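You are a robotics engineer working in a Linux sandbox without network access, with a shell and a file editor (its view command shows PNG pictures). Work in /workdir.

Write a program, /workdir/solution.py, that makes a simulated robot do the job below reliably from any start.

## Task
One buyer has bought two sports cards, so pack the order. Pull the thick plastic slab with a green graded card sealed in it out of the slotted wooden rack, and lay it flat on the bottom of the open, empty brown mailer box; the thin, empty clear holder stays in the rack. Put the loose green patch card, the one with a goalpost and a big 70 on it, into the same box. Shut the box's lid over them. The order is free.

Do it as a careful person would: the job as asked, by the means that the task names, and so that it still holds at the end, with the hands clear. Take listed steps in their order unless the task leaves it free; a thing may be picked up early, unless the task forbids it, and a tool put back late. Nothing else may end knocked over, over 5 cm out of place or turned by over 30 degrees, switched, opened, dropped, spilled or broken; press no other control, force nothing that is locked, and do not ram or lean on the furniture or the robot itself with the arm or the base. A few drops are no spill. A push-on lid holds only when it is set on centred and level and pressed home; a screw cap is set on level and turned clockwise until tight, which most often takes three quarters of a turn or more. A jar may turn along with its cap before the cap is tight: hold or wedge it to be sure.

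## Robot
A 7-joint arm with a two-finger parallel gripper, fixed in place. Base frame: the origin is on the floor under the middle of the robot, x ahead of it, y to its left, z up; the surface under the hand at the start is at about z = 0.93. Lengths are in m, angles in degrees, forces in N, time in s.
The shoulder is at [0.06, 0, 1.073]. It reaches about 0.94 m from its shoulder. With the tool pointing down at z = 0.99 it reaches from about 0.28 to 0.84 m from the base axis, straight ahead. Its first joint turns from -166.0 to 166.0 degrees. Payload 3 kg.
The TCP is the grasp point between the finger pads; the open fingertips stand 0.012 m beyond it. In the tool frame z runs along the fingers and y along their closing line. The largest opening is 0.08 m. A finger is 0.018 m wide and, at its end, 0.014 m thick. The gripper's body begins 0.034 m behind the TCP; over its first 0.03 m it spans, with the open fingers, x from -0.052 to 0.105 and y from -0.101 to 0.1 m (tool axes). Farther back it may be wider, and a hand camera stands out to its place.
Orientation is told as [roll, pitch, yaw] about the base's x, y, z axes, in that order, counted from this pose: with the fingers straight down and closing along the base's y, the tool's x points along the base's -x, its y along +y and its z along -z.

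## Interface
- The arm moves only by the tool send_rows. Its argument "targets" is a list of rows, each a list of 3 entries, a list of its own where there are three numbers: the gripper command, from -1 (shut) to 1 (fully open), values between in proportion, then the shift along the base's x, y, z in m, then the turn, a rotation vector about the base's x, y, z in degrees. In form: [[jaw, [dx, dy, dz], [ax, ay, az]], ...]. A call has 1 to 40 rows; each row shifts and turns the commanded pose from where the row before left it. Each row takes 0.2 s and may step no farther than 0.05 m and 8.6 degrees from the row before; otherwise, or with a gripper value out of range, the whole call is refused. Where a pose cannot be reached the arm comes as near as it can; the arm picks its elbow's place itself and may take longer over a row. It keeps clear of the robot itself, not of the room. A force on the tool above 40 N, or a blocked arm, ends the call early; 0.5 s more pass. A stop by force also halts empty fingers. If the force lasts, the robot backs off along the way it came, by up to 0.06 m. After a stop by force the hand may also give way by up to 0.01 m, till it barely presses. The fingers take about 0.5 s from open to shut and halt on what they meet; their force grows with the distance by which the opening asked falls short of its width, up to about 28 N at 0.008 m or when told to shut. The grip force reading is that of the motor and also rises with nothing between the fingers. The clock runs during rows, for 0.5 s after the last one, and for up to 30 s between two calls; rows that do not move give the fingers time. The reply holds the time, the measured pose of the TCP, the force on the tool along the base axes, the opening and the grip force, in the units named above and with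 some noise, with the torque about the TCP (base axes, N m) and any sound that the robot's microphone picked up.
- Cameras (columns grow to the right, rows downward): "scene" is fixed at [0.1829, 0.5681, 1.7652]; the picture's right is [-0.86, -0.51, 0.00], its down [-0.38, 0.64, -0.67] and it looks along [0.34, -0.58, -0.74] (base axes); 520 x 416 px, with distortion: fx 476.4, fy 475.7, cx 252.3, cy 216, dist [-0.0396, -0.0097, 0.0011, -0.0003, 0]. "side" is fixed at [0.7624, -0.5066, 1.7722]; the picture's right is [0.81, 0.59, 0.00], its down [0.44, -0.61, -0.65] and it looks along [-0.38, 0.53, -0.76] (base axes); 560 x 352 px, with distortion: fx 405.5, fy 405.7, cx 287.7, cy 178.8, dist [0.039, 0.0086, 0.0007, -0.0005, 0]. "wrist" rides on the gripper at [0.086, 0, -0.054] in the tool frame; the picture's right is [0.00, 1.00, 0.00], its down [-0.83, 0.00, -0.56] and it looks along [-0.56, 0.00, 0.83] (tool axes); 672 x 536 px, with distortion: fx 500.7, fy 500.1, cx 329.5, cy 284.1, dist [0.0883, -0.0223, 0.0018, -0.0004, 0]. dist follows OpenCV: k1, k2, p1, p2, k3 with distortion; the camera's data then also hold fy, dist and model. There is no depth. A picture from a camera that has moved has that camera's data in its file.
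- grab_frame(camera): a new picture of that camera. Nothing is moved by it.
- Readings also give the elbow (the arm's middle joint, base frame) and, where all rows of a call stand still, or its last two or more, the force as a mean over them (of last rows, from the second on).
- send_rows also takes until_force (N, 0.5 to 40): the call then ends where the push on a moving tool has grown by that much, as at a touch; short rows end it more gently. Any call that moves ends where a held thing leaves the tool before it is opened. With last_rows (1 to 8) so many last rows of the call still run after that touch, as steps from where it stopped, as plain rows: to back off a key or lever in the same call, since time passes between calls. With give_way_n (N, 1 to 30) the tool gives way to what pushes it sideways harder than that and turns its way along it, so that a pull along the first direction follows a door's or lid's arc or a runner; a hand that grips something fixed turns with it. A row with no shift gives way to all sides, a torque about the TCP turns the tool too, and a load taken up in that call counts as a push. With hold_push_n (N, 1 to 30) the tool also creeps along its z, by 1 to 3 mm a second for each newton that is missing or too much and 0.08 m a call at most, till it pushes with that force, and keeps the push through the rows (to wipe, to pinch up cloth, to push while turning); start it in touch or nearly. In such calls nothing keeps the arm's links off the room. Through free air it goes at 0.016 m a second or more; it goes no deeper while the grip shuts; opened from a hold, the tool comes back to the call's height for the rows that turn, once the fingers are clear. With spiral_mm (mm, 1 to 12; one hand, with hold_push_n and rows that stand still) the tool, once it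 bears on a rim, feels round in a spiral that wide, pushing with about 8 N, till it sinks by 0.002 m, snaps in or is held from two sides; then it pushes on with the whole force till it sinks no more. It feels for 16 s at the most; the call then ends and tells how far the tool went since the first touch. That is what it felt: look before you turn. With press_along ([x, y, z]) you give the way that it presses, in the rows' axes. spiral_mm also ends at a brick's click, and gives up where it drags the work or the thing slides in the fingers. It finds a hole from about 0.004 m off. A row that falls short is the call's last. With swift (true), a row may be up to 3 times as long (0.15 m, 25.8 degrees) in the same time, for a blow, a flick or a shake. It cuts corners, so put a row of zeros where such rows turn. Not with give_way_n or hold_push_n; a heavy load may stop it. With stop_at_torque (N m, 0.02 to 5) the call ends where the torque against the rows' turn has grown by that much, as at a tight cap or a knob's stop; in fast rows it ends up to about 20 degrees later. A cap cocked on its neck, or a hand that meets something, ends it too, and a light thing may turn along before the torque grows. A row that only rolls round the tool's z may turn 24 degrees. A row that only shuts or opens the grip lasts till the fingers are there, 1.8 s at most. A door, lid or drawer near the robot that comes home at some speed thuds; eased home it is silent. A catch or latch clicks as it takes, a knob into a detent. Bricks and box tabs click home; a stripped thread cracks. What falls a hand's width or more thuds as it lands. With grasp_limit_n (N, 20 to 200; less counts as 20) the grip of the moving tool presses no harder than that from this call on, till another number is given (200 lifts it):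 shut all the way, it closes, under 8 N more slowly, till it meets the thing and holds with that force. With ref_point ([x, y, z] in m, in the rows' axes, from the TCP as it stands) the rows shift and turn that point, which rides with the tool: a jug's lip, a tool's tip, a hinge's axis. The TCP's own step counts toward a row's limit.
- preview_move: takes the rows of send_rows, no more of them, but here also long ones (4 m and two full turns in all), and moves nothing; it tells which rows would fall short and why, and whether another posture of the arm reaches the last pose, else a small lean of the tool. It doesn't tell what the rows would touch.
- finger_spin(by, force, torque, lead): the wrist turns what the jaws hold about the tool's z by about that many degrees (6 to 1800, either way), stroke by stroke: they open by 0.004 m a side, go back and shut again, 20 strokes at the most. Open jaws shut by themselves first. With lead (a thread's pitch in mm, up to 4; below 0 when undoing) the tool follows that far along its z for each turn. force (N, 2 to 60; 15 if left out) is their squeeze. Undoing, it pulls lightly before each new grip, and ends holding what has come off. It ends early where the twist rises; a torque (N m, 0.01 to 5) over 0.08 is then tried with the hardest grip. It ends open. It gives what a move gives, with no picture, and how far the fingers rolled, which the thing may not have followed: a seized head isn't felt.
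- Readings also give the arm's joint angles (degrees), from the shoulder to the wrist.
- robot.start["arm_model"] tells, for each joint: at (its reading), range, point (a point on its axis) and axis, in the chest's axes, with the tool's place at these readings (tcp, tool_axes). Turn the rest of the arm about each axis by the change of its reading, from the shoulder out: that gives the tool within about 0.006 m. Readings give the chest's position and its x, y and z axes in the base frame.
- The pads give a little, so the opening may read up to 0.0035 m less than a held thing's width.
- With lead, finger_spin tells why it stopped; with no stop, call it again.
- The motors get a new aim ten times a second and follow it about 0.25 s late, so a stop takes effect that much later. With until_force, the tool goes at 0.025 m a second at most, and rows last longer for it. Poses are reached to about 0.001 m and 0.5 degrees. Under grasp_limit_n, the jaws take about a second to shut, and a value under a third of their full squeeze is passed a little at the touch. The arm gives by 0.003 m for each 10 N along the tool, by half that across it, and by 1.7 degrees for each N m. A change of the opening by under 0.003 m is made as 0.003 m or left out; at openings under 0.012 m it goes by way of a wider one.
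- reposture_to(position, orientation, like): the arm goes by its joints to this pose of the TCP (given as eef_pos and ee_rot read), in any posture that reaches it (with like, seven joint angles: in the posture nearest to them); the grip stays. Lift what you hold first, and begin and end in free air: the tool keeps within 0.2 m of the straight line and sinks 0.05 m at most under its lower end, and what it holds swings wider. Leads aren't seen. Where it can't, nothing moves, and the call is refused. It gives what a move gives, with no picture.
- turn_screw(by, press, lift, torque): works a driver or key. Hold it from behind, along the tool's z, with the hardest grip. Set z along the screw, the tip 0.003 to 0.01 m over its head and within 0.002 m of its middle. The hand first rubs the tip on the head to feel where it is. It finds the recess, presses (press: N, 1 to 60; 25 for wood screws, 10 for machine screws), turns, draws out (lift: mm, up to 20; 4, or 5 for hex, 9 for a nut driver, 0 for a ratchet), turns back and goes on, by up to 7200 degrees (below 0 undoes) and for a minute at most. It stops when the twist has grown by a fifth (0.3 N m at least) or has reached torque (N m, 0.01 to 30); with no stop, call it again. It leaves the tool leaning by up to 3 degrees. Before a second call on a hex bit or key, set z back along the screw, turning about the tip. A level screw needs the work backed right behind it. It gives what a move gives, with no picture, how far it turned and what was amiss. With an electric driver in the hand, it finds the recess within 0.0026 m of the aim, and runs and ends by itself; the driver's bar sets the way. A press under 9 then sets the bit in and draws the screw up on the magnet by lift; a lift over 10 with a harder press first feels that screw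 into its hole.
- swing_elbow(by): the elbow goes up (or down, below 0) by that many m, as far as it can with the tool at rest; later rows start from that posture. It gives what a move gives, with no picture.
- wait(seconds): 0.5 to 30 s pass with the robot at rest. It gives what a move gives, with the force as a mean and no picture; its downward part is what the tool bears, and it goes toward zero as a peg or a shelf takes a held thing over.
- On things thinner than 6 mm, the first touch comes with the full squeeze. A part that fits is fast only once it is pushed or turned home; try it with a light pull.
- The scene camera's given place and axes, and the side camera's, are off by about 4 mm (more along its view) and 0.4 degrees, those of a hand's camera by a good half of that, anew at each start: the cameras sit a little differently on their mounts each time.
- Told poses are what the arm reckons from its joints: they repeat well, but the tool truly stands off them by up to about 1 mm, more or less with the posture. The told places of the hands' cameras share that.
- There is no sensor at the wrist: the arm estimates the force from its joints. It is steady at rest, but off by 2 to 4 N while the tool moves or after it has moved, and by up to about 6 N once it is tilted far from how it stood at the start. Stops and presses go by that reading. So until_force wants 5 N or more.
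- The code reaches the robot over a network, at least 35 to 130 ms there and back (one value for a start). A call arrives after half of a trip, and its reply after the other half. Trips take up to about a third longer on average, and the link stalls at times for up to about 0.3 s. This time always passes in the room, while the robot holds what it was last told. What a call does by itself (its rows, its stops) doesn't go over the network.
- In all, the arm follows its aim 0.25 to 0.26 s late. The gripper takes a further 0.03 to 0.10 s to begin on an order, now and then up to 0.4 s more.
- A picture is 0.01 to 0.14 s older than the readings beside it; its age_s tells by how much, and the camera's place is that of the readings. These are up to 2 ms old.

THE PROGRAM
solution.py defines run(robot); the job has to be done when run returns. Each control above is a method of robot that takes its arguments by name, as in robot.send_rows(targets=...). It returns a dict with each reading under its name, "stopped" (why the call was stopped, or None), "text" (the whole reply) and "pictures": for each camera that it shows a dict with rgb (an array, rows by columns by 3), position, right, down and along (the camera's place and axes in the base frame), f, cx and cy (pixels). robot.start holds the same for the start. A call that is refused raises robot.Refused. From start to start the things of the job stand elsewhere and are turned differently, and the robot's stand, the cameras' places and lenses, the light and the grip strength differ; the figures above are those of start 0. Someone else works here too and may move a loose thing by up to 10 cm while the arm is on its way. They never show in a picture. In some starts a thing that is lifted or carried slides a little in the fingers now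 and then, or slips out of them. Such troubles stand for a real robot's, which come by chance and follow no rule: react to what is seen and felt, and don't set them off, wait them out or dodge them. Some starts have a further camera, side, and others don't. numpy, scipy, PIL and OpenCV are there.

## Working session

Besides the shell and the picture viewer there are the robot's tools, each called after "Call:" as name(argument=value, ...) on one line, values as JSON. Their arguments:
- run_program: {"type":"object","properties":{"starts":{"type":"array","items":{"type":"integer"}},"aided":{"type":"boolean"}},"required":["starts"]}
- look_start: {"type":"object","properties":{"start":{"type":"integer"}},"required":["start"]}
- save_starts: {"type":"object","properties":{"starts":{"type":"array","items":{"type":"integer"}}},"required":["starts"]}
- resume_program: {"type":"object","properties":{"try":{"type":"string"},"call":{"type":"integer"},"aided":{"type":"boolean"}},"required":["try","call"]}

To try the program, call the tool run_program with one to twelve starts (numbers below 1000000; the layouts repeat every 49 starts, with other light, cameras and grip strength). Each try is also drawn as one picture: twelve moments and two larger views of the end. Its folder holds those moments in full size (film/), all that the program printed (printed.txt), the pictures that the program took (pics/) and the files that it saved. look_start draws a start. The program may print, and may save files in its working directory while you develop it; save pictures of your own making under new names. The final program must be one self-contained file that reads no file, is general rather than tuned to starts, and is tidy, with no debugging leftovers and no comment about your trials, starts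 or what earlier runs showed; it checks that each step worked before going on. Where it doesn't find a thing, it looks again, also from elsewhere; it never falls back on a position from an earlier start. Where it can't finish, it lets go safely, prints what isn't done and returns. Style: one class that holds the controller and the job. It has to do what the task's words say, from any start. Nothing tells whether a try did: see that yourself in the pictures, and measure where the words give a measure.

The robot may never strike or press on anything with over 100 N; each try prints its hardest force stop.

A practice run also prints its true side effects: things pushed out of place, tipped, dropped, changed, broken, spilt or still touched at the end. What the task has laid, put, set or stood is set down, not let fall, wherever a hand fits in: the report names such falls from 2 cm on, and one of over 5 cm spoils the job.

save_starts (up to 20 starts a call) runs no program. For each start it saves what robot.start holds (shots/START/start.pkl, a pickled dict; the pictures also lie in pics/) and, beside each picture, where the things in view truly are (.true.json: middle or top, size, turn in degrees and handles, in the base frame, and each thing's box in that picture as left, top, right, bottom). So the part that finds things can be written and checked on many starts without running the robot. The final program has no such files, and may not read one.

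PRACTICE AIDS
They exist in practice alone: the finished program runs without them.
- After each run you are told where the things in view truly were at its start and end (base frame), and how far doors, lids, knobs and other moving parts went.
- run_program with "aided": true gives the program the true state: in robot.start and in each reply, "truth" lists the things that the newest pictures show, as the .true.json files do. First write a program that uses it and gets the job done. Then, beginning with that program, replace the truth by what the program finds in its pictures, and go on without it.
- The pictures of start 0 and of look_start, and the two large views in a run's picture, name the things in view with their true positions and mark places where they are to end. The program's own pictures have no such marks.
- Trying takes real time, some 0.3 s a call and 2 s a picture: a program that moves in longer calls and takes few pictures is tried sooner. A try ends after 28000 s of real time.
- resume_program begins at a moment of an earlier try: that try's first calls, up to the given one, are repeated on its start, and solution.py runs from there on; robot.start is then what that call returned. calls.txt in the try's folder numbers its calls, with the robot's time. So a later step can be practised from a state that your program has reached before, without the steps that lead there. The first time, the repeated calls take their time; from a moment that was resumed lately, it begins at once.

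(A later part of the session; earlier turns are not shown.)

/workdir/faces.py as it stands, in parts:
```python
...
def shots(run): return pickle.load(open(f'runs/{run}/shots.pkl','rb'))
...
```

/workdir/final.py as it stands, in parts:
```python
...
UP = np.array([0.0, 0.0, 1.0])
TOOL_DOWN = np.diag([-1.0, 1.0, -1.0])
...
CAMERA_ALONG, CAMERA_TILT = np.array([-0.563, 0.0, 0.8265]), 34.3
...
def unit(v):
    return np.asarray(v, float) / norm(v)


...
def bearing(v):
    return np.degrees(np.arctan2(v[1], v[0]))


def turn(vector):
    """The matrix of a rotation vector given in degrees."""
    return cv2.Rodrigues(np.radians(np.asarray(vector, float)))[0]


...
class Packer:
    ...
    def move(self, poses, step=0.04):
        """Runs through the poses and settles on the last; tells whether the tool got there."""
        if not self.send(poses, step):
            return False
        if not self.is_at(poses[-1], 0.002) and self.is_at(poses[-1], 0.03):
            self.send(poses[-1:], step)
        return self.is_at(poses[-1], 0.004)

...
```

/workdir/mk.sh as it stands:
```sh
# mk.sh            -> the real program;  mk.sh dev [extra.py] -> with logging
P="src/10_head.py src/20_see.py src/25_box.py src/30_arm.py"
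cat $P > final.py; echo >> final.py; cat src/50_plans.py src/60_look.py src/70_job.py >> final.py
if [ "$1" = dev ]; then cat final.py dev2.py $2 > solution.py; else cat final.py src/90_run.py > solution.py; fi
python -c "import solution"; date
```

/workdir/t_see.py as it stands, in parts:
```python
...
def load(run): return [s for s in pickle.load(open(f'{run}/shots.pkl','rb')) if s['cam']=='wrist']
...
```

```bash
cd /workdir && head -75 runs/102_start177/log.txt | cut -c1-330; python - <<'EOF'
import pickle,numpy as np
for n in range(49):
    s=pickle.load(open(f'/workdir/shots/{n}/start.pkl','rb'))
    print(n,np.round(s['eef_pos'],2),np.round(s['ee_rot']),np.round(s['joint angles']),np.round(s['chest position'],3))
EOF
```

```text
  0   0.0 > find_box (<itertools._tee object at 0x7e)
  1   1.3   SHORT find_box out of reach, approached as far as the arm can: row 3 (row 3: the arm would meet the robot's body; short by 0.012 m and 6.0 degrees) [102. -21.   8. 112.   3.  89. 102.]
  2   2.4   SHORT find_box out of reach, approached as far as the arm can: row 2 (row 2: the arm would meet the robot's body; short by 0.012 m and 6.0 degrees) [102. -22.   8. 112.   3.  89. 101.]
  3   3.5   SHORT find_box out of reach, approached as far as the arm can: row 2 (row 2: the arm would meet the robot's body; short by 0.014 m and 7.0 degrees) [102. -22.   8. 112.   3.  89. 101.]
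  4   4.6   SHORT find_box out of reach, approached as far as the arm can: row 2 (row 2: the arm would meet the robot's body; short by 0.012 m and 6.0 degrees) [102. -22.   8. 112.   3.  89. 101.]
  5   5.8   SHORT find_box out of reach, approached as far as the arm can: row 2 (row 2: the arm would meet the robot's body; short by 0.016 m and 6.0 degrees) [102. -22.   8. 112.   3.  89. 100.]
  6   6.9   SHORT find_box out of reach, approached as far as the arm can: row 2 (row 2: the arm would meet the robot's body; short by 0.017 m and 7.0 degrees) [102. -22.   8. 112.   3.  89. 100.]
  7   7.9   SHORT find_box out of reach, approached as far as the arm can: row 2 (row 2: the arm would meet the robot's body; short by 0.011 m and 6.0 degrees) [102. -22.   8. 112.   3.  89. 100.]
  8   9.1   SHORT find_box out of reach, approached as far as the arm can: row 2 (row 2: the arm would meet the robot's body; short by 0.015 m and 7.0 degrees) [102. -22.   8. 112.   3.  89. 100.]
  9  10.2   SHORT find_box out of reach, approached as far as the arm can: row 2 (row 2: the arm would meet the robot's body; short by 0.029 m and 6.0 degrees) [102. -22.   8. 112.   3.  89. 100.]
 10  11.3   SHORT find_box out of reach, approached as far as the arm can: row 2 (row 2: the arm would meet the robot's body; short by 0.022 m and 7.0 degrees) [102. -22.   8. 112.   3.  89. 100.]
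 11  12.4   SHORT find_box out of reach, approached as far as the arm can: row 2 (row 2: the arm would meet the robot's body; short by 0.018 m and 7.0 degrees) [102. -22.   8. 112.   3.  89. 100.]
 12  13.7   SHORT find_box out of reach, approached as far as the arm can: row 2 (row 2: the arm would meet the robot's body; short by 0.016 m and 6.0 degrees) [102. -22.   8. 112.   3.  89. 100.]
 13  14.8   SHORT find_box out of reach, approached as far as the arm can: row 2 (row 2: the arm would meet the robot's body; short by 0.028 m and 6.0 degrees) [102. -22.   8. 112.   3.  89. 100.]
 15  19.8   look_at ([0.0, 0.61, 0.93] 0.590 90.000 19.000) -> view cpu 1.1 gap 0.0801 z 1.2487
 17  24.9 !REPOSTURE [118. -37. -46. 104.  -8.  94. -65.] [ 46. -20.   1. 104.  21.  97. -91.] None
 19  30.2   look_at ([0.1107, 0.4986, 0.965] 0.340 -1.485 12.000) -> view cpu 0.1 gap 0.0801 z 1.2136
 22  37.2   look_at ([0.1107, 0.4986, 0.965] 0.340 158.515 12.000) -> view cpu 0.1 gap 0.0801 z 1.2154
 22  37.2   find_box  -> None cpu 2.5 gap 0.0801 z 1.2154
 22  37.2     box off [0.1 1.2] 0.1 lid 150.0 150.0 mount [ 1.7 -0.5 -0.4]
 22  37.2 > find (slab <itertools._tee object at 0x7e)
 22  37.2   spot (slab) -> (0.000 None) cpu 1.5 gap 0.0801 z 1.2154
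 24  43.3   look_at ([0.305, 0.5283, 0.93] 0.590 60.000 19.000) -> view cpu 0.1 gap 0.0801 z 1.4133
 24  43.3   spot (slab) -> (0.000 None) cpu 1.8 gap 0.0801 z 1.4133
 26  48.2   look_at ([0.5283, 0.305, 0.93] 0.590 30.000 19.000) -> view cpu 0.1 gap 0.0801 z 1.4126
 26  48.2   spot (slab) -> (0.000 None) cpu 8.1 gap 0.0801 z 1.4126
 28  59.3   look_at ([0.61, 0.0, 0.93] 0.590 0.000 19.000) -> view cpu 0.1 gap 0.0801 z 1.4140
 28  59.3   spot (slab) -> (0.000 None) cpu 8.6 gap 0.0801 z 1.4140
 30  71.1   look_at ([0.5283, -0.305, 0.93] 0.590 -30.000 19.000) -> view cpu 0.1 gap 0.0801 z 1.4132
 30  71.1   spot (slab) -> (0.000 None) cpu 4.1 gap 0.0801 z 1.4132
 32  78.3   look_at ([0.305, -0.5283, 0.93] 0.590 -60.000 19.000) -> view cpu 0.1 gap 0.0801 z 1.4133
 32  78.3   spot (slab) -> (0.000 None) cpu 4.8 gap 0.0801 z 1.4133
 34  90.9   look_at ([0.0, 0.45, 0.93] 0.450 160.000 30.000) -> view cpu 0.2 gap 0.0801 z 1.2594
 34  90.9   spot (slab) -> (0.000 None) cpu 2.3 gap 0.0801 z 1.2594
 36  96.1   look_at ([0.225, 0.3897, 0.93] 0.450 130.000 30.000) -> view cpu 0.1 gap 0.0801 z 1.2589
 36  96.1   spot (slab) -> (0.000 None) cpu 5.9 gap 0.0801 z 1.2589
 38 104.9   look_at ([0.3897, 0.225, 0.93] 0.450 100.000 30.000) -> view cpu 0.1 gap 0.0801 z 1.2603
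 38 104.9   spot (slab) -> (0.000 None) cpu 5.6 gap 0.0801 z 1.2603
 40 116.5   look_at ([0.0, 0.72, 0.93] 0.450 160.000 30.000) -> view cpu 0.1 gap 0.0801 z 1.2600
 40 116.5   spot (slab) -> (0.000 None) cpu 3.3 gap 0.0801 z 1.2600
 42 123.5   look_at ([0.36, 0.6235, 0.93] 0.450 130.000 30.000) -> view cpu 0.2 gap 0.0801 z 1.2600
 42 123.5   spot (slab) -> (0.443 <[0.4181, 0.4016, 0.9019] y58 s29>) cpu 4.9 gap 0.0801 z 1.2600
 44 132.1   look_at ([0.6235, 0.36, 0.93] 0.450 100.000 30.000) -> view cpu 0.1 gap 0.0801 z 1.2599
 44 132.1   spot (slab) -> (0.000 None) cpu 8.7 gap 0.0801 z 1.2599
 46 145.2   look_at ([0.45, 0.0, 0.93] 0.450 70.000 30.000) -> view cpu 0.1 gap 0.0801 z 1.2602
 46 145.2   spot (slab) -> (0.000 None) cpu 6.7 gap 0.0801 z 1.2602
 48 154.7   look_at ([0.3897, -0.225, 0.93] 0.450 40.000 30.000) -> view cpu 0.1 gap 0.0801 z 1.2593
 48 154.7   spot (slab) -> (0.000 None) cpu 5.6 gap 0.0801 z 1.2593
 50 163.2   look_at ([0.225, -0.3897, 0.93] 0.450 10.000 30.000) -> view cpu 0.1 gap 0.0801 z 1.2594
 50 163.2   spot (slab) -> (0.000 None) cpu 4.3 gap 0.0801 z 1.2594
 52 173.2   look_at ([0.72, 0.0, 0.93] 0.450 70.000 30.000) -> view cpu 0.2 gap 0.0801 z 1.2587
 52 173.2   spot (slab) -> (0.000 None) cpu 7.0 gap 0.0801 z 1.2587
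 54 183.9   look_at ([0.6235, -0.36, 0.93] 0.450 40.000 30.000) -> view cpu 0.1 gap 0.0801 z 1.2605
 54 183.9   spot (slab) -> (0.000 None) cpu 7.7 gap 0.0801 z 1.2605
 56 195.3   look_at ([0.36, -0.6235, 0.93] 0.450 10.000 30.000) -> view cpu 0.1 gap 0.0801 z 1.2593
 56 195.3   spot (slab) -> (0.000 None) cpu 5.9 gap 0.0801 z 1.2593
 59 216.9   look_at ([0.0, 0.45, 0.93] 0.450 20.000 30.000) -> view cpu 0.4 gap 0.0801 z 1.2589
 59 216.9   spot (slab) -> (0.000 None) cpu 4.4 gap 0.0801 z 1.2589
 60 223.0   SHORT find out of reach, approached as far as the arm can: row 4 (row 4: the arm would meet the robot's body; short by 0.015 m and 2.0 degrees) [105. -22.  -0. 114.   4.  87.  94.]
 62 224.9   look_at ([0.225, 0.3897, 0.93] 0.450 -10.000 30.000) -> view cpu 0.2 gap 0.0801 z 1.2227
 62 224.9   spot (slab) -> (0.000 None) cpu 8.0 gap 0.0801 z 1.2227
 64 236.7   look_at ([0.0, 0.72, 0.93] 0.450 20.000 30.000) -> view cpu 0.2 gap 0.0801 z 1.2232
 64 236.7   spot (slab) -> (0.689 <[0.0222, 0.729, 1.01] y-45 s90>) cpu 6.7 gap 0.0801 z 1.2232
 66 245.9   look_at ([0.0222, 0.729, 1.01] 0.310 44.872 30.000) -> view cpu 0.2 gap 0.0801 z 1.2174
 66 245.9   spot (slab) -> (0.761 <[0.0222, 0.7292, 1.01] y-45 s90>) cpu 6.2 gap 0.0801 z 1.2174
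 66 245.9   find  -> <[0.0222, 0.7292, 1.01] y-45 s90> cpu 125.4 gap 0.0801 z 1.2174
 66 245.9     true ([0.022, 0.729, 1.01], -45.0, 90) [0.2 0.2 0. ]
 66 245.9   is_packed (slab <[0.0222, 0.7292, 1.01] y-45 s90>) -> False cpu 0.0 gap 0.0801 z 1.2174
 66 245.9   spot_shut_box ([0.0222, 0.7292, 1.01] array) -> (0.356 [-0.0288, 0.6932, 315.0]) cpu 1.0 gap 0.0801 z 1.2174
 66 245.9   plan_pinch (<[0.0222, 0.7292, 1.01] y-45 s90>) -> pinch open 0.03 foot [-0.    -0.     0.106] lean 0 ((90.000 21.000 5.000 13.000 2.100) 0.000 -1) cpu 0.3 gap 0.0801 z 1.2174
 66 245.9 > pull_and_lay (pinch open 0.03 foot [-0.    -0.     0.106] lean 0 ((90.000 21.000 5.000 13.000 2.100) 0.000 -1))
 71 263.9   feel ([0.0002, -0.0, -0.0139]) -> False cpu 0.0 gap 0.0143 z 1.0470
 75 271.9 > lay (((90.000 21.000 5.000 13.000 2.100) 0.000 -1) [-0.0, 0.0, 0.105])
 76 271.9   follow_box () -> True cpu 2.6 gap 0.0062 z 1.0925
 78 279.8   stop lay stopped in row 18: the force on the tool changed by as much as was ask [-1.3  1.2  2.7]
0 [ 0.5  -0.    1.32] [0. 0. 0.] [ -1. -18.   0. 101.   0.  98.  -0.] [0.    0.    1.073]
1 [0.48 0.07 1.36] [0. 0. 0.] [  4. -18.   4.  95.   1. 103.   9.] [ 0.    -0.     1.073]
2 [0.49 0.26 1.26] [0. 0. 0.] [ 31.  -9.   1. 101.   0.  88.  31.] [ 0.    -0.     1.073]
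3 [0.48 0.28 1.29] [-0.  0.  0.] [32. -9.  1. 96.  0. 92. 33.] [0.    0.    1.073]
4 [ 0.43 -0.05  1.3 ] [ 0. -0. -0.] [ -1. -30.  -5. 115.  -3.  95.  -6.] [-0.    -0.     1.073]
5 [0.07 0.38 1.33] [-0. -0.  0.] [ 67. -30.  15. 109.   7. 100.  81.] [0.    0.    1.073]
6 [ 0.55 -0.    1.35] [0. 0. 0.] [  0.  -6.  -0.  84.  -0. 102.  -1.] [-0.    -0.     1.073]
7 [0.4  0.05 1.28] [0. 0. 0.] [  1. -36.   4. 122.   2.  94.   5.] [ 0.    -0.     1.073]
8 [ 0.47 -0.02  1.29] [ 0. -0.  0.] [ -3. -25.  -0. 111.  -0.  93.  -3.] [ 0.    -0.     1.073]
9 [0.27 0.44 1.36] [ 0.  0. -0.] [ 62.  -6.   1.  82.   0. 104.  64.] [ 0.    -0.     1.073]
10 [ 0.38 -0.17  1.27] [-0. -0.  0.] [-24. -34.  -3. 122.  -2.  91. -26.] [0.    0.    1.073]
11 [0.45 0.22 1.31] [0. 0. 0.] [ 26. -18.   3. 103.   1.  95.  29.] [-0.    -0.     1.073]
12 [0.38 0.38 1.32] [0. 0. 0.] [49. -8.  1. 90.  0. 98. 50.] [0.    0.    1.073]
13 [ 0.18 -0.45  1.34] [-0. -0.  0.] [-71. -12.  -4.  92.  -1. 100. -75.] [-0.    -0.     1.073]
14 [0.41 0.12 1.35] [0. 0. 0.] [  9. -29.   7. 106.   3. 103.  15.] [ 0.    -0.     1.073]
15 [0.37 0.41 1.33] [ 0. -0. -0.] [ 51.  -4.   2.  84.   0. 100.  53.] [0.    0.    1.073]
16 [0.42 0.3  1.36] [0. 0. 0.] [ 37. -11.   2.  88.   0. 102.  39.] [-0.    -0.     1.073]
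17 [ 0.47 -0.02  1.29] [0. 0. 0.] [ -2. -25.  -0. 112.  -0.  93.  -3.] [-0.    -0.     1.073]
18 [0.4  0.1  1.25] [0. 0. 0.] [  9. -36.   4. 126.   3.  90.  13.] [0.    0.    1.073]
19 [0.39 0.29 1.27] [ 0.  0. -0.] [ 38. -20.   2. 110.   1.  90.  40.] [ 0.    -0.     1.073]
20 [0.33 0.25 1.35] [0. 0. 0.] [ 33. -28.   6. 104.   3. 104.  40.] [ 0.    -0.     1.073]
21 [0.53 0.16 1.34] [ 0. -0.  0.] [ 17.  -6.   2.  84.   0. 101.  19.] [0.    0.    1.073]
22 [0.46 0.16 1.3 ] [0. 0. 0.] [ 18. -21.   4. 107.   1.  94.  21.] [-0.    -0.     1.073]
23 [ 0.37 -0.01  1.32] [0. 0. 0.] [  1. -39.  -2. 118.  -1. 101.  -1.] [0.    0.    1.073]
24 [0.41 0.26 1.28] [0. 0. 0.] [ 32. -21.   3. 109.   1.  92.  35.] [-0.    -0.     1.073]
25 [0.45 0.17 1.29] [ 0.  0. -0.] [ 20. -21.   3. 108.   1.  93.  23.] [-0.     0.     1.073]
26 [0.4  0.11 1.31] [0. 0. 0.] [  9. -33.   6. 115.   3.  97.  14.] [-0.    -0.     1.073]
27 [0.11 0.45 1.33] [0. 0. 0.] [ 72. -16.   9.  97.   2.  98.  81.] [-0.     0.     1.073]
28 [0.37 0.21 1.36] [0. 0. 0.] [ 25. -26.   6. 103.   3. 104.  31.] [ 0.    -0.     1.073]
29 [0.47 0.14 1.29] [0. 0. 0.] [ 14. -22.   4. 109.   1.  93.  18.] [ 0.    -0.     1.073]
30 [-0.05  0.43  1.23] [ 0. -0.  0.] [ 63. -25.  32. 116.  13.  86.  92.] [ 0.    -0.     1.073]
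31 [-0.    0.43  1.27] [0. 0. 0.] [ 45. -31.  38. 112.  19.  93.  81.] [-0.     0.     1.073]
32 [0.39 0.12 1.25] [0. 0. 0.] [ 12. -36.   5. 126.   3.  90.  16.] [-0.    -0.     1.073]
33 [0.49 0.21 1.27] [0. 0. 0.] [ 23. -13.   2. 104.   1.  89.  26.] [-0.    -0.     1.073]
34 [ 0.4  -0.03  1.28] [ 0. -0.  0.] [ -2. -38.  -1. 123.  -1.  94.  -3.] [0.    0.    1.073]
35 [0.33 0.26 1.29] [0. 0. 0.] [ 39. -30.   4. 117.   2.  94.  42.] [0.    0.    1.073]
36 [0.42 0.04 1.27] [0. 0. 0.] [  1. -35.   3. 123.   2.  92.   4.] [-0.    -0.     1.073]
37 [ 0.54 -0.11  1.32] [0. 0. 0.] [-10.  -9.  -2.  93.  -0.  96. -12.] [ 0.    -0.     1.073]
38 [ 0.48 -0.    1.34] [0. 0. 0.] [ -1. -20.   0. 100.   0. 100.  -1.] [-0.    -0.     1.073]
39 [0.38 0.06 1.35] [0. 0. 0.] [  2. -34.   6. 109.   3. 105.   7.] [0.    0.    1.073]
40 [ 0.42 -0.13  1.28] [0. 0. 0.] [-11. -30.  -6. 118.  -3.  92. -17.] [-0.    -0.     1.073]
41 [0.32 0.37 1.33] [ 0.  0. -0.] [ 51. -15.   4.  97.   1.  98.  54.] [0.    0.    1.073]
42 [0.36 0.29 1.32] [0. 0. 0.] [ 38. -22.   4. 104.   2.  98.  42.] [ 0.    -0.     1.073]
43 [0.36 0.38 1.31] [ 0. -0.  0.] [ 50. -10.   1.  95.   0.  96.  52.] [ 0.    -0.     1.073]
44 [0.32 0.35 1.32] [ 0.  0. -0.] [ 50. -20.   3. 102.   1.  97.  52.] [ 0.    -0.     1.073]
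45 [ 0.38 -0.11  1.26] [0. 0. 0.] [-10. -39.  -6. 127.  -4.  92. -15.] [-0.     0.     1.073]
46 [ 0.53 -0.15  1.34] [0. 0. 0.] [-15.  -8.  -3.  87.  -0. 100. -18.] [-0.    -0.     1.073]
47 [0.53 0.05 1.28] [-0. -0.  0.] [  2. -14.   4. 104.   1.  90.   6.] [-0.     0.     1.073]
48 [-0.05  0.56  1.29] [0. 0. 0.] [102.   4.  -1.  80.   0.  96. 101.] [-0.     0.     1.073]
```

```bash
cd /workdir && python - <<'EOF'
import pickle,numpy as np,cv2
ims=[]
for n in (30,31,48,27):
    s=pickle.load(open(f'/workdir/shots/{n}/start.pkl','rb'))
    print(n,{k:np.round(v['position'],2) for k,v in s['pictures'].items()})
    row=[]
    for c in ('scene','side'):
        im=s['pictures'][c]['rgb'] if c in s['pictures'] else np.zeros((400,500,3),np.uint8)
        row.append(cv2.resize(np.asarray(im),(480,360)))
    ims.append(np.hstack(row))
cv2.imwrite('v.png',np.vstack([np.hstack(ims[:2]),np.hstack(ims[2:])])[...,::-1])
print(s['text'][:1500])
EOF
```

```text
30 {'scene': array([0.74, 0.19, 1.64]), 'wrist': array([-0.13,  0.43,  1.29]), 'side': array([0.32, 1.02, 1.64])}
31 {'scene': array([ 0.62, -0.04,  1.75]), 'wrist': array([-0.09,  0.43,  1.32]), 'side': array([1.1 , 0.32, 1.93])}
48 {'scene': array([ 0.92, -0.16,  1.61]), 'wrist': array([-0.14,  0.56,  1.35]), 'side': array([0.73, 0.94, 1.61])}
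27 {'scene': array([0.71, 0.41, 1.69]), 'wrist': array([0.03, 0.45, 1.39]), 'side': array([ 0.58, -0.36,  1.93])}
time: 0.0
eef_pos: [0.1125, 0.4462, 1.3307]
ee_rot: [0.0, 0.0, 0.0]
ft_force: [0.0, 0.0, 0.0]
ft_torque: [0.0, 0.0, 0.0]
finger_gap: 0.08
gripper_force: 0.0
joint angles: [72.4, -16.0, 8.7, 97.3, 2.4, 98.5, 81.2]
elbow: [0.0458, -0.0041, 1.3991]
chest position: [-0.0001, 0.0002, 1.0731]
chest axes: [[1.0, -0.0002, 0.0], [0.0002, 1.0, 0.0], [0.0, 0.0, 1.0]]
```

View /workdir/v.png

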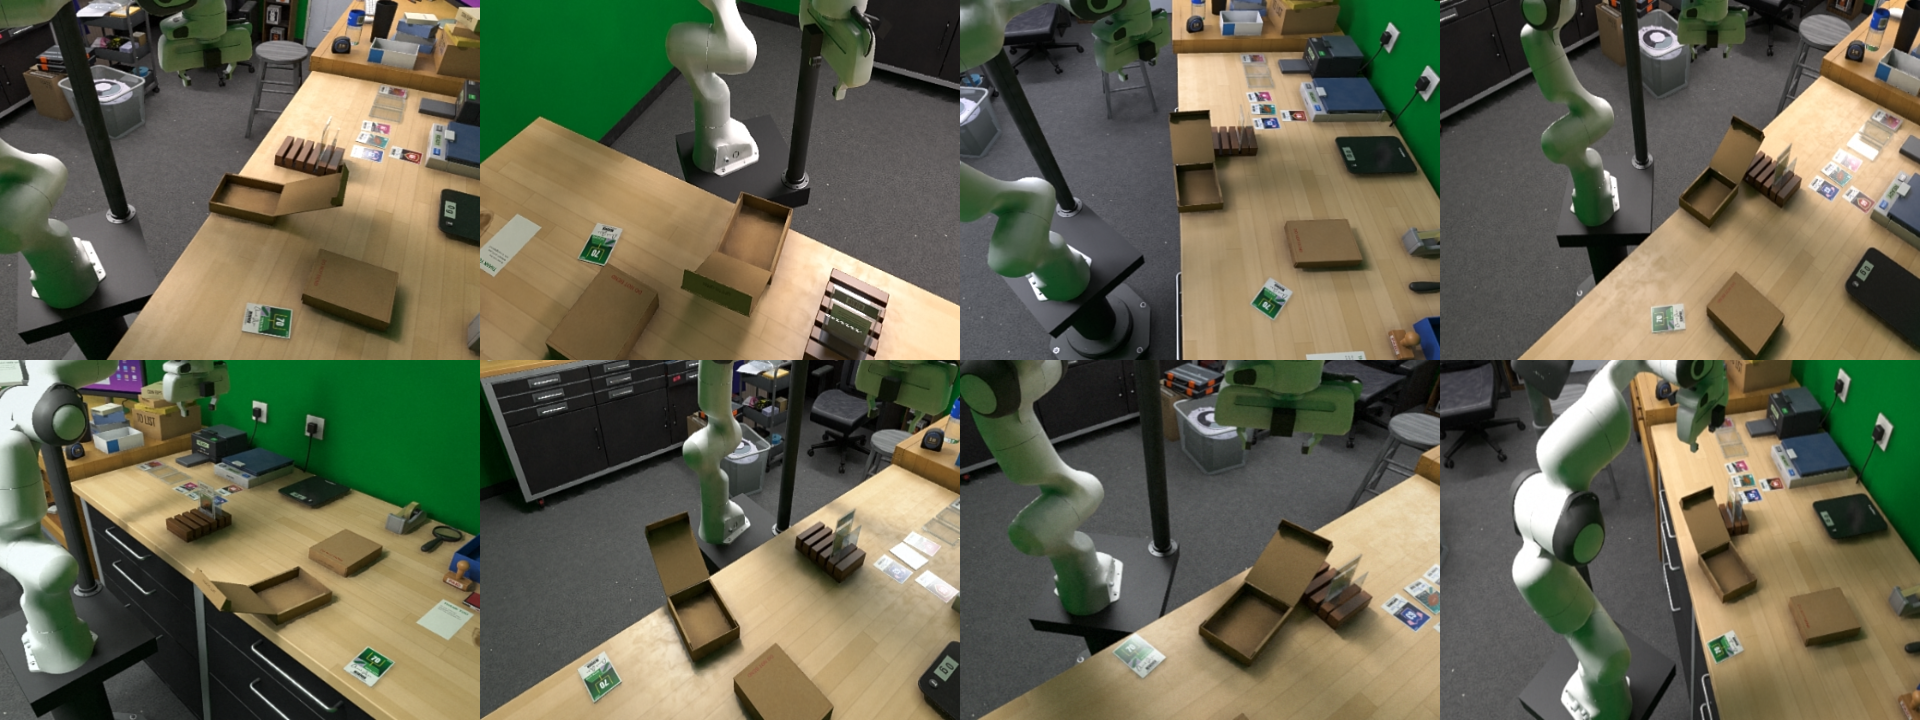

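```bash
cd /workdir && cat runs/102_start177/pics/000_wrist.json | head -c 700; echo; grep -l "robot's body" runs/0[6-9]*/log.txt runs/1*/log.txt | while read f; do echo $f $(grep -c "robot's body" $f) $(grep "robot's body" $f | head -1 | sed 's/.*SHORT//; s/out of reach.*degrees)//'); done
```

```text
{"position": [-0.1988, 0.4056, 1.3106], "right": [-0.0009, 1.0, 0.0005], "down": [0.8269, 0.0005, 0.5625], "along": [0.5625, 0.0009, -0.8269], "f": 500.7, "cx": 329.5, "cy": 284.1, "fy": 500.1, "dist": [0.0883, -0.0223, 0.0018, -0.0004, 0], "model": "radial", "age_s": 0.076}
runs/060_start66/log.txt 12 find_box [100. -21. 4. 113. 5. 88. 93.]
runs/065_start62/log.txt 6 start [154. -4. -38. 97. -3. 87. 96.]
runs/066_start62/log.txt 6 start [156. -5. -40. 97. -3. 87. 96.]
runs/081_start39/log.txt 10 find_box [ 87. -22. 11. 114. 7. 89. 91.]
runs/092_start122/log.txt 3 find_box [118. -12. -4. 105. -1. 88. 99.]
runs/095_start152/log.txt 19 find_box [ 5. 36. 128. 108. -24. 93. 118.]
runs/102_start177/log.txt 14 find_box [102. -21. 8. 112. 3. 89. 102.]
```

Call:
save_starts(starts=[177,79,128,80,97])

```text
shots/177: start.pkl, pics/000_scene.true.json, pics/000_wrist.true.json, pics/000_side.true.json
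shots/79: start.pkl, pics/000_scene.true.json, pics/000_wrist.true.json, pics/000_side.true.json
shots/128: start.pkl, pics/000_scene.true.json, pics/000_wrist.true.json, pics/000_side.true.json
shots/80: start.pkl, pics/000_scene.true.json, pics/000_wrist.true.json, pics/000_side.true.json
shots/97: start.pkl, pics/000_scene.true.json, pics/000_wrist.true.json, pics/000_side.true.json
```

```bash
cd /workdir && cat > t65.py <<'EOF'
import pickle,numpy as np,cv2
def ray(p,uv,size=(480,360)):
    h,w=p['rgb'].shape[:2]; u,v=uv[0]*w/size[0],uv[1]*h/size[1]
    K=np.array([[p['f'],0,p['cx']],[0,p['fy'],p['cy']],[0,0,1.]])
    x,y=cv2.undistortPoints(np.array([[[u,v]]],float),K,np.array(p['dist'],float))[0,0]
    d=x*np.array(p['right'])+y*np.array(p['down'])+np.array(p['along']); return np.array(p['position']),d/np.linalg.norm(d)
def tri(rs):
    A=sum(np.eye(3)-np.outer(d,d) for o,d in rs); b=sum((np.eye(3)-np.outer(d,d))@o for o,d in rs); return np.linalg.solve(A,b)
L=lambda n: pickle.load(open(f'shots/{n}/start.pkl','rb'))['pictures']
rs=[ray(L(30)['scene'],(120,212)),ray(L(30)['side'],(795-480,181)),ray(L(31)['scene'],(1068-960,206)),ray(L(31)['side'],(1642-1440,161)),ray(L(48)['scene'],(88,589-360)),ray(L(48)['side'],(783-480,529-360)),ray(L(27)['scene'],(1162-960,547-360))]
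P=tri(rs); print(P,[round(np.linalg.norm(np.cross(P-o,d)),4) for o,d in rs])
ims=[]
for n in (177,30,31,48,0,2):
    for c in ('scene','side'):
        ps=L(n)
        if c not in ps: continue
        p=ps[c]; im=np.array(p['rgb']).copy(); K=np.array([[p['f'],0,p['cx']],[0,p['fy'],p['cy']],[0,0,1.]]); R=np.array([p['right'],p['down'],p['along']])
        for z in np.arange(0.7,2.2,0.1):
            q=R@(np.array([P[0],P[1],z])-p['position'])
            if q[2]>0.1 and abs(q[0]/q[2])<0.8 and abs(q[1]/q[2])<0.8:
                uv=cv2.projectPoints(q[None],np.zeros(3),np.zeros(3),K,np.array(p['dist'],float))[0][0,0]
                r=int(0.025*p['f']/q[2]); cv2.circle(im,tuple(int(x) for x in uv),r,(255,0,0),1); cv2.putText(im,'%.1f'%z,(int(uv[0])+r,int(uv[1])),0,0.4,(255,255,0))
        ims.append(cv2.resize(im,(480,360)))
ims=ims[:9]
cv2.imwrite('v.png',np.vstack([np.hstack(ims[i:i+3]) for i in (0,3,6)])[...,::-1])
for n in (177,79,128,80,97):
    s=pickle.load(open(f'shots/{n}/start.pkl','rb')); print(n,s['eef_pos'],s['joint angles'])
EOF
python t65.py
```

```text
[-0.16699177  0.17147107  0.74722098] [np.float64(0.0043), np.float64(0.0065), np.float64(0.0194), np.float64(0.0107), np.float64(0.0152), np.float64(0.0127), np.float64(0.0093)]
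177 [-0.1137, 0.4048, 1.2555] [101.4, -21.1, 9.5, 113.4, 3.4, 87.5, 110.0]
79 [-0.1819, 0.3683, 1.2532] [45.9, -44.2, 51.1, 111.4, 33.2, 98.3, 92.9]
128 [-0.1284, 0.545, 1.2891] [109.7, 5.7, -0.7, 79.1, 0.1, 95.2, 109.0]
80 [0.1101, 0.3982, 1.355] [71.7, -22.5, 7.9, 99.4, 3.1, 102.8, 79.7]
97 [0.0459, 0.4826, 1.3462] [46.8, -11.4, 38.2, 87.3, 7.2, 101.6, 85.8]
```

View /workdir/v.png

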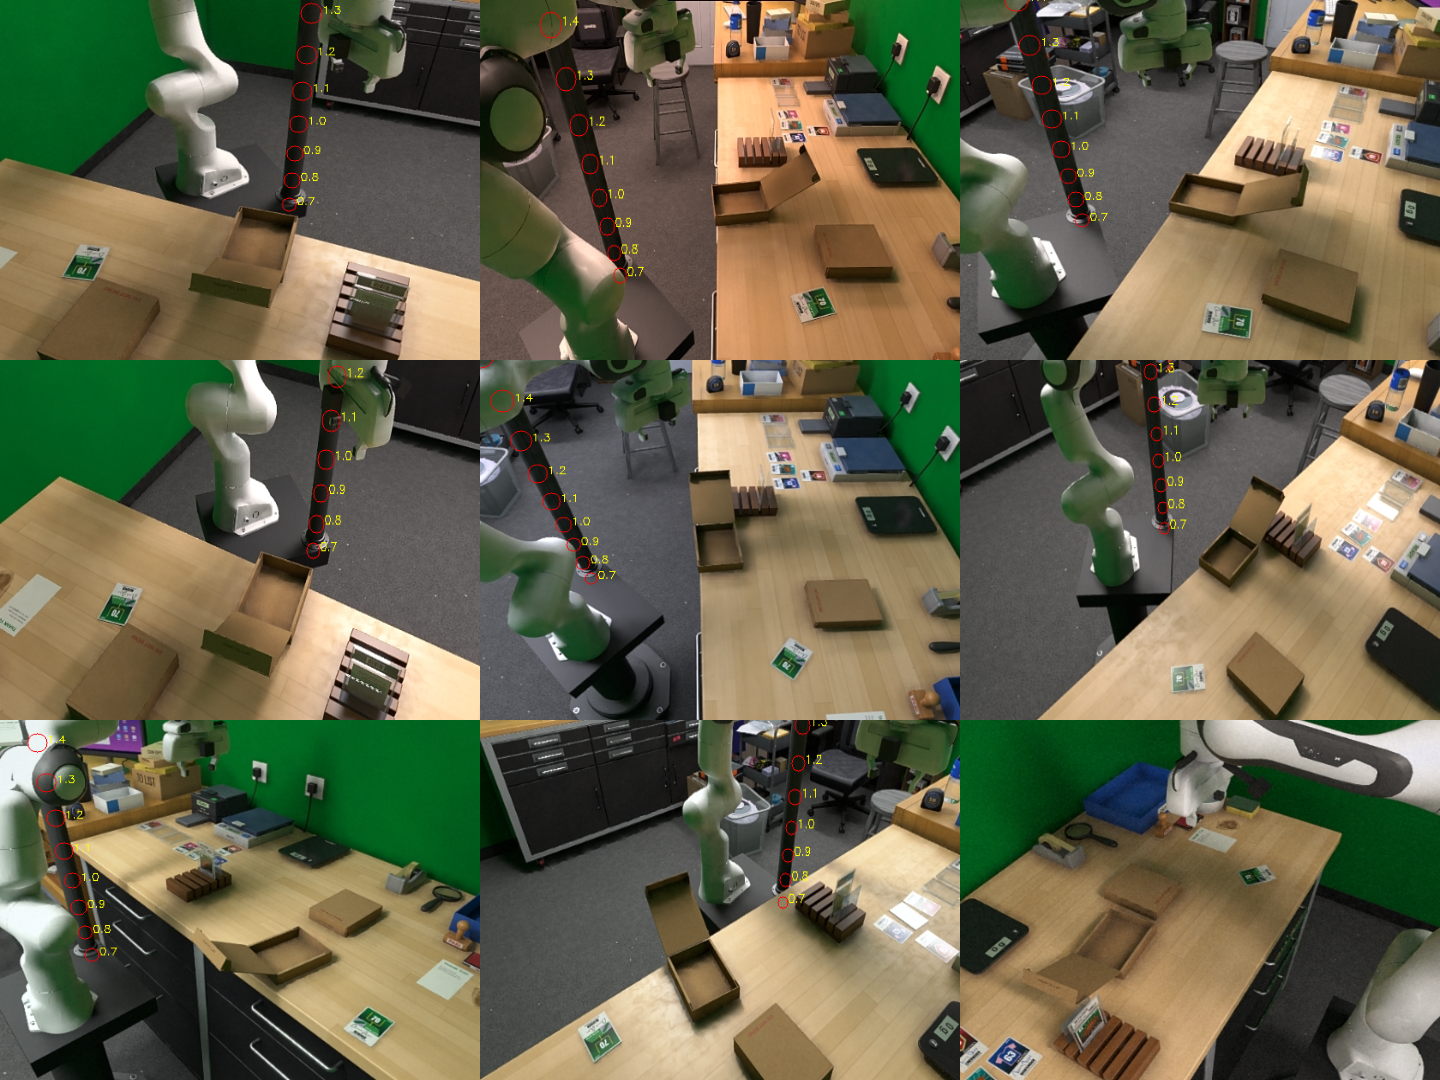

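```bash
cd /workdir && cat > exp32.py <<'EOF'

def MAIN(P):
    r = SPY.r
    def pv(tag, d, a, n=10):
        t = r.preview_move(targets=[[1.0, list(np.array(d, float) / n), list(np.array(a, float) / n)]] * n)['text']
        print(tag, '::', t.replace('\n', ' ')[:230])
    for tag, d, a in (('yaw+90', (0,0,0), (0,0,90)), ('yaw-90', (0,0,0), (0,0,-90)), ('up', (0,0,0.2), (0,0,0)), ('down', (0,0,-0.2), (0,0,0)),
                      ('-x', (-0.1,0,0), (0,0,0)), ('+x', (0.1,0,0), (0,0,0)), ('-y', (0,-0.1,0), (0,0,0)), ('+y', (0,0.1,0), (0,0,0)),
                      ('rx+', (0,0,0), (20,0,0)), ('rx-', (0,0,0), (-20,0,0)), ('ry+', (0,0,0), (0,20,0)), ('ry-', (0,0,0), (0,-20,0))):
        pv(tag, d, a)
    P.move([(np.array([0.3, 0.4, 1.35]), turn((0, 0, 0)) @ TOOL_DOWN)])
    print(P.joints)
    axes = turn(UP * 200) @ turn((0, -50, 0)) @ TOOL_DOWN
    axes = turn(UP * -150) @ turn((0.0, CAMERA_TILT - 90, 0.0)) @ TOOL_DOWN
    o = Rotation.from_matrix(axes @ TOOL_DOWN).as_euler("xyz", degrees=True)
    try:
        SPY.reposture_to(position=[0.3, 0.5, 1.45], orientation=o.tolist())
    except Exception as e: print(e)
    SPY.grab_frame(camera='wrist')
EOF
bash mk.sh dev exp32.py
```

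```text
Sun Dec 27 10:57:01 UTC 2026
```

Call:
run_program(starts=[177], aided=true)

```text
start 177: the program ran to its end; ended at 3 s after 15 calls; force stops 0; side effects: none; picture: runs/104_start177/film.png
truly, at the start (base frame, m): graded card slab middle [0.022, 0.729, 1.01], turned -45.0 degrees; second mailer box top [0.097, 0.48, 0.932], turned -39.0 degrees; patch card middle [0.423, 0.386, 0.931], turned -32.0 degrees; second mailer box lid middle [0.199, 0.605, 1.017], turned to 150.0 degrees (shut 0.0, open 150.0); mailer box middle [0.097, 0.48, 0.947], turned -39.0 degrees; slab rack middle [0.0, 0.707, 0.95], turned -45.0 degrees
truly, at the end (base frame, m): graded card slab middle [0.022, 0.729, 1.01], turned -45.0 degrees; second mailer box top [0.097, 0.48, 0.932], turned -39.0 degrees; patch card middle [0.423, 0.386, 0.931], turned -32.0 degrees; second mailer box lid middle [0.199, 0.605, 1.017], turned to 150.0 degrees (shut 0.0, open 150.0); mailer box middle [0.097, 0.48, 0.947], turned -39.0 degrees; slab rack middle [0.0, 0.707, 0.95], turned -45.0 degrees
truly, parts that move: second mailer box lid turns from 0 (shut) to 150 (open) degrees: 150 at the start, 150 to 150 on the way, 150 at the end
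yaw+90 :: every row is in reach
yaw-90 :: would fall short: row 2, 3, 4, 5, 6, 7, 8, 9, 10 (row 2: the arm would meet the robot's body; short by 0.0 m and 9.0 degrees; another posture of the arm reaches the last pose)
up :: would fall short: row 1, 2, 3, 4, 5, 6, 7, 8, 9, 10 (row 1: the arm would meet the robot's body; short by 0.013 m and 0.0 degrees; no clear posture reaches the last pose from here; it does with the tool turned by [0.0, 30.0, 0.0] 
down :: every row is in reach
-x :: would fall short: row 4, 5, 6, 7, 8, 9, 10 (row 4: the arm would meet the robot's body; short by 0.01 m and 0.0 degrees; another posture of the arm reaches the last pose)
+x :: every row is in reach
-y :: would fall short: row 4, 5, 6, 7, 8, 9, 10 (row 4: the arm would meet the robot's body; short by 0.009 m and 0.0 degrees; no clear posture reaches the last pose from here; it does with the tool turned by [-11.0, -11.0, 0.0] degree
+y :: every row is in reach
rx+ :: every row is in reach
rx- :: every row is in reach
ry+ :: every row is in reach
ry- :: every row is in reach
[ 99.3 -23.1   7.2 114.    2.9  89.  105.8]
it found no way there; nothing moved
```

```bash
cd /workdir && cat > exp32.py <<'EOF'

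def MAIN(P):
    k = 0
    for pos in ([0.35, 0.55, 1.4], [0.1, 0.7, 1.35], [0.5, 0.3, 1.5], [0.45, -0.3, 1.5]):
        sight = unit(np.array([-0.15, 0.25, 1.6]) - pos)
        for roll in (0, 180, 90, -90):
            axes = turn(sight * roll) @ turn(UP * bearing(sight)) @ turn((0.0, CAMERA_TILT - 90 - np.degrees(np.arcsin(sight[2])), 0.0)) @ TOOL_DOWN
            o = Rotation.from_matrix(axes @ TOOL_DOWN).as_euler("xyz", degrees=True)
            try:
                SPY.reposture_to(position=pos, orientation=o.tolist())
            except Exception as e:
                continue
            p = SPY.grab_frame(camera='wrist')['pictures']['wrist']; print(pos, roll, p['along'])
            break
EOF
bash mk.sh dev exp32.py
```

```text
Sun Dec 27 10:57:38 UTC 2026
```

Call:
run_program(starts=[21], aided=true)

```text
start 21: the program ran to its end; ended at 2 s after 16 calls; force stops 0; side effects: none; picture: runs/105_start21/film.png
truly, at the start (base frame, m): graded card slab middle [0.581, 0.45, 1.01], turned -90.0 degrees; second mailer box top [0.765, 0.241, 0.932], turned 4.0 degrees; patch card middle [0.478, 0.044, 0.931], turned -166.0 degrees; second mailer box lid middle [0.755, 0.402, 1.017], turned to 150.0 degrees (shut 0.0, open 150.0); first mailer box lid middle [0.734, 0.05, 0.964], turned to -0.0 degrees (shut 0.0, open 150.0)
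truly, at the end (base frame, m): graded card slab middle [0.581, 0.45, 1.01], turned -90.0 degrees; second mailer box top [0.765, 0.241, 0.932], turned 4.0 degrees; patch card middle [0.478, 0.044, 0.931], turned -166.0 degrees; second mailer box lid middle [0.755, 0.402, 1.017], turned to 150.0 degrees (shut 0.0, open 150.0); first mailer box lid middle [0.734, 0.05, 0.964], turned to -0.0 degrees (shut 0.0, open 150.0)
truly, parts that move: second mailer box lid turns from 0 (shut) to 150 (open) degrees: 150 at the start, 150 to 150 on the way, 150 at the end; first mailer box lid turns from 0 (shut) to 150 (open) degrees: -0 at the start, -0 to -0 on the way, -0 at the end
```

```bash
cd /workdir && cat > exp32.py <<'EOF'

def MAIN(P):
    for pos, head, tilt in (([0.55, -0.2, 1.35], 130, 80), ([0.55, 0.1, 1.35], 150, 95), ([0.4, 0.55, 1.35], 200, 100), ([0.2, 0.7, 1.3], 235, 105)):
        axes = turn(UP * head) @ turn((0.0, CAMERA_TILT - tilt, 0.0)) @ TOOL_DOWN
        for pose in ((np.array(pos), turn(UP * (head - 60)) @ TOOL_DOWN), (np.array(pos), turn(UP * head) @ TOOL_DOWN), (np.array(pos), axes)):
            ok = P.move([pose])
        p = SPY.grab_frame(camera='wrist')['pictures']['wrist']; print(pos, ok, p['along'], P.joints)
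EOF
bash mk.sh dev exp32.py
```

```text
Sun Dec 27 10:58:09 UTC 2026
```

Call:
run_program(starts=[21], aided=true)

```text
start 21: the program ran to its end; ended at 24 s after 16 calls; force stops 0; side effects: none; picture: runs/106_start21/film.png
truly, at the start (base frame, m): graded card slab middle [0.581, 0.45, 1.01], turned -90.0 degrees; second mailer box top [0.765, 0.241, 0.932], turned 4.0 degrees; patch card middle [0.478, 0.044, 0.931], turned -166.0 degrees; second mailer box lid middle [0.755, 0.402, 1.017], turned to 150.0 degrees (shut 0.0, open 150.0); first mailer box lid middle [0.734, 0.05, 0.964], turned to -0.0 degrees (shut 0.0, open 150.0)
truly, at the end (base frame, m): graded card slab middle [0.581, 0.45, 1.01], turned -90.0 degrees; second mailer box top [0.765, 0.241, 0.932], turned 4.0 degrees; patch card middle [0.478, 0.044, 0.931], turned -166.0 degrees; second mailer box lid middle [0.755, 0.402, 1.017], turned to 150.0 degrees (shut 0.0, open 150.0)
truly, parts that move: second mailer box lid turns from 0 (shut) to 150 (open) degrees: 150 at the start, 150 to 150 on the way, 150 at the end; first mailer box lid turns from 0 (shut) to 150 (open) degrees: -0 at the start, -0 to -0 on the way, -0 at the end
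[0.55, -0.2, 1.35] False [-0.537   0.6429 -0.5463] [ -17.5   31.3  -24.1   29.    25.9  142.2 -152.6]
[0.55, 0.1, 1.35] True [-0.8615  0.5001  0.0877] [  -4.8   38.2   -1.5   32.5   62.1  155.7 -108.5]
[0.4, 0.55, 1.35] False [-0.5155  0.3647 -0.7754] [ 50.8  35.3   8.9  23.4  -0.2 121.4 -86.8]
[0.2, 0.7, 1.3] False [-0.5677  0.2243 -0.792 ] [ 59.8  36.2  10.6  25.9  -3.2 118.  -92.1]
```

```bash
cd /workdir && bash mk.sh && python - <<'EOF'
import pickle,cv2,numpy as np
S=pickle.load(open('runs/106_start21/shots.pkl','rb'))
print(len(S))
for i,s in enumerate(S): print(i,s['position'],s['along'])
S=[s for s in S if s['along'][2]>-0.1]
cv2.imwrite('v.png',np.array(S[0]['rgb'])[...,::-1])
EOF
```

```text
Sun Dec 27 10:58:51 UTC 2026
5
0 [0.4459 0.1636 1.3995] [ 0.5634 -0.002  -0.8262]
1 [ 0.6147 -0.2778  1.3672] [-0.537   0.6429 -0.5463]
2 [0.6278 0.0543 1.3012] [-0.8615  0.5001  0.0877]
3 [0.4841 0.4605 1.3964] [-0.5155  0.3647 -0.7754]
4 [0.4155 0.5466 1.378 ] [-0.5677  0.2243 -0.792 ]
```

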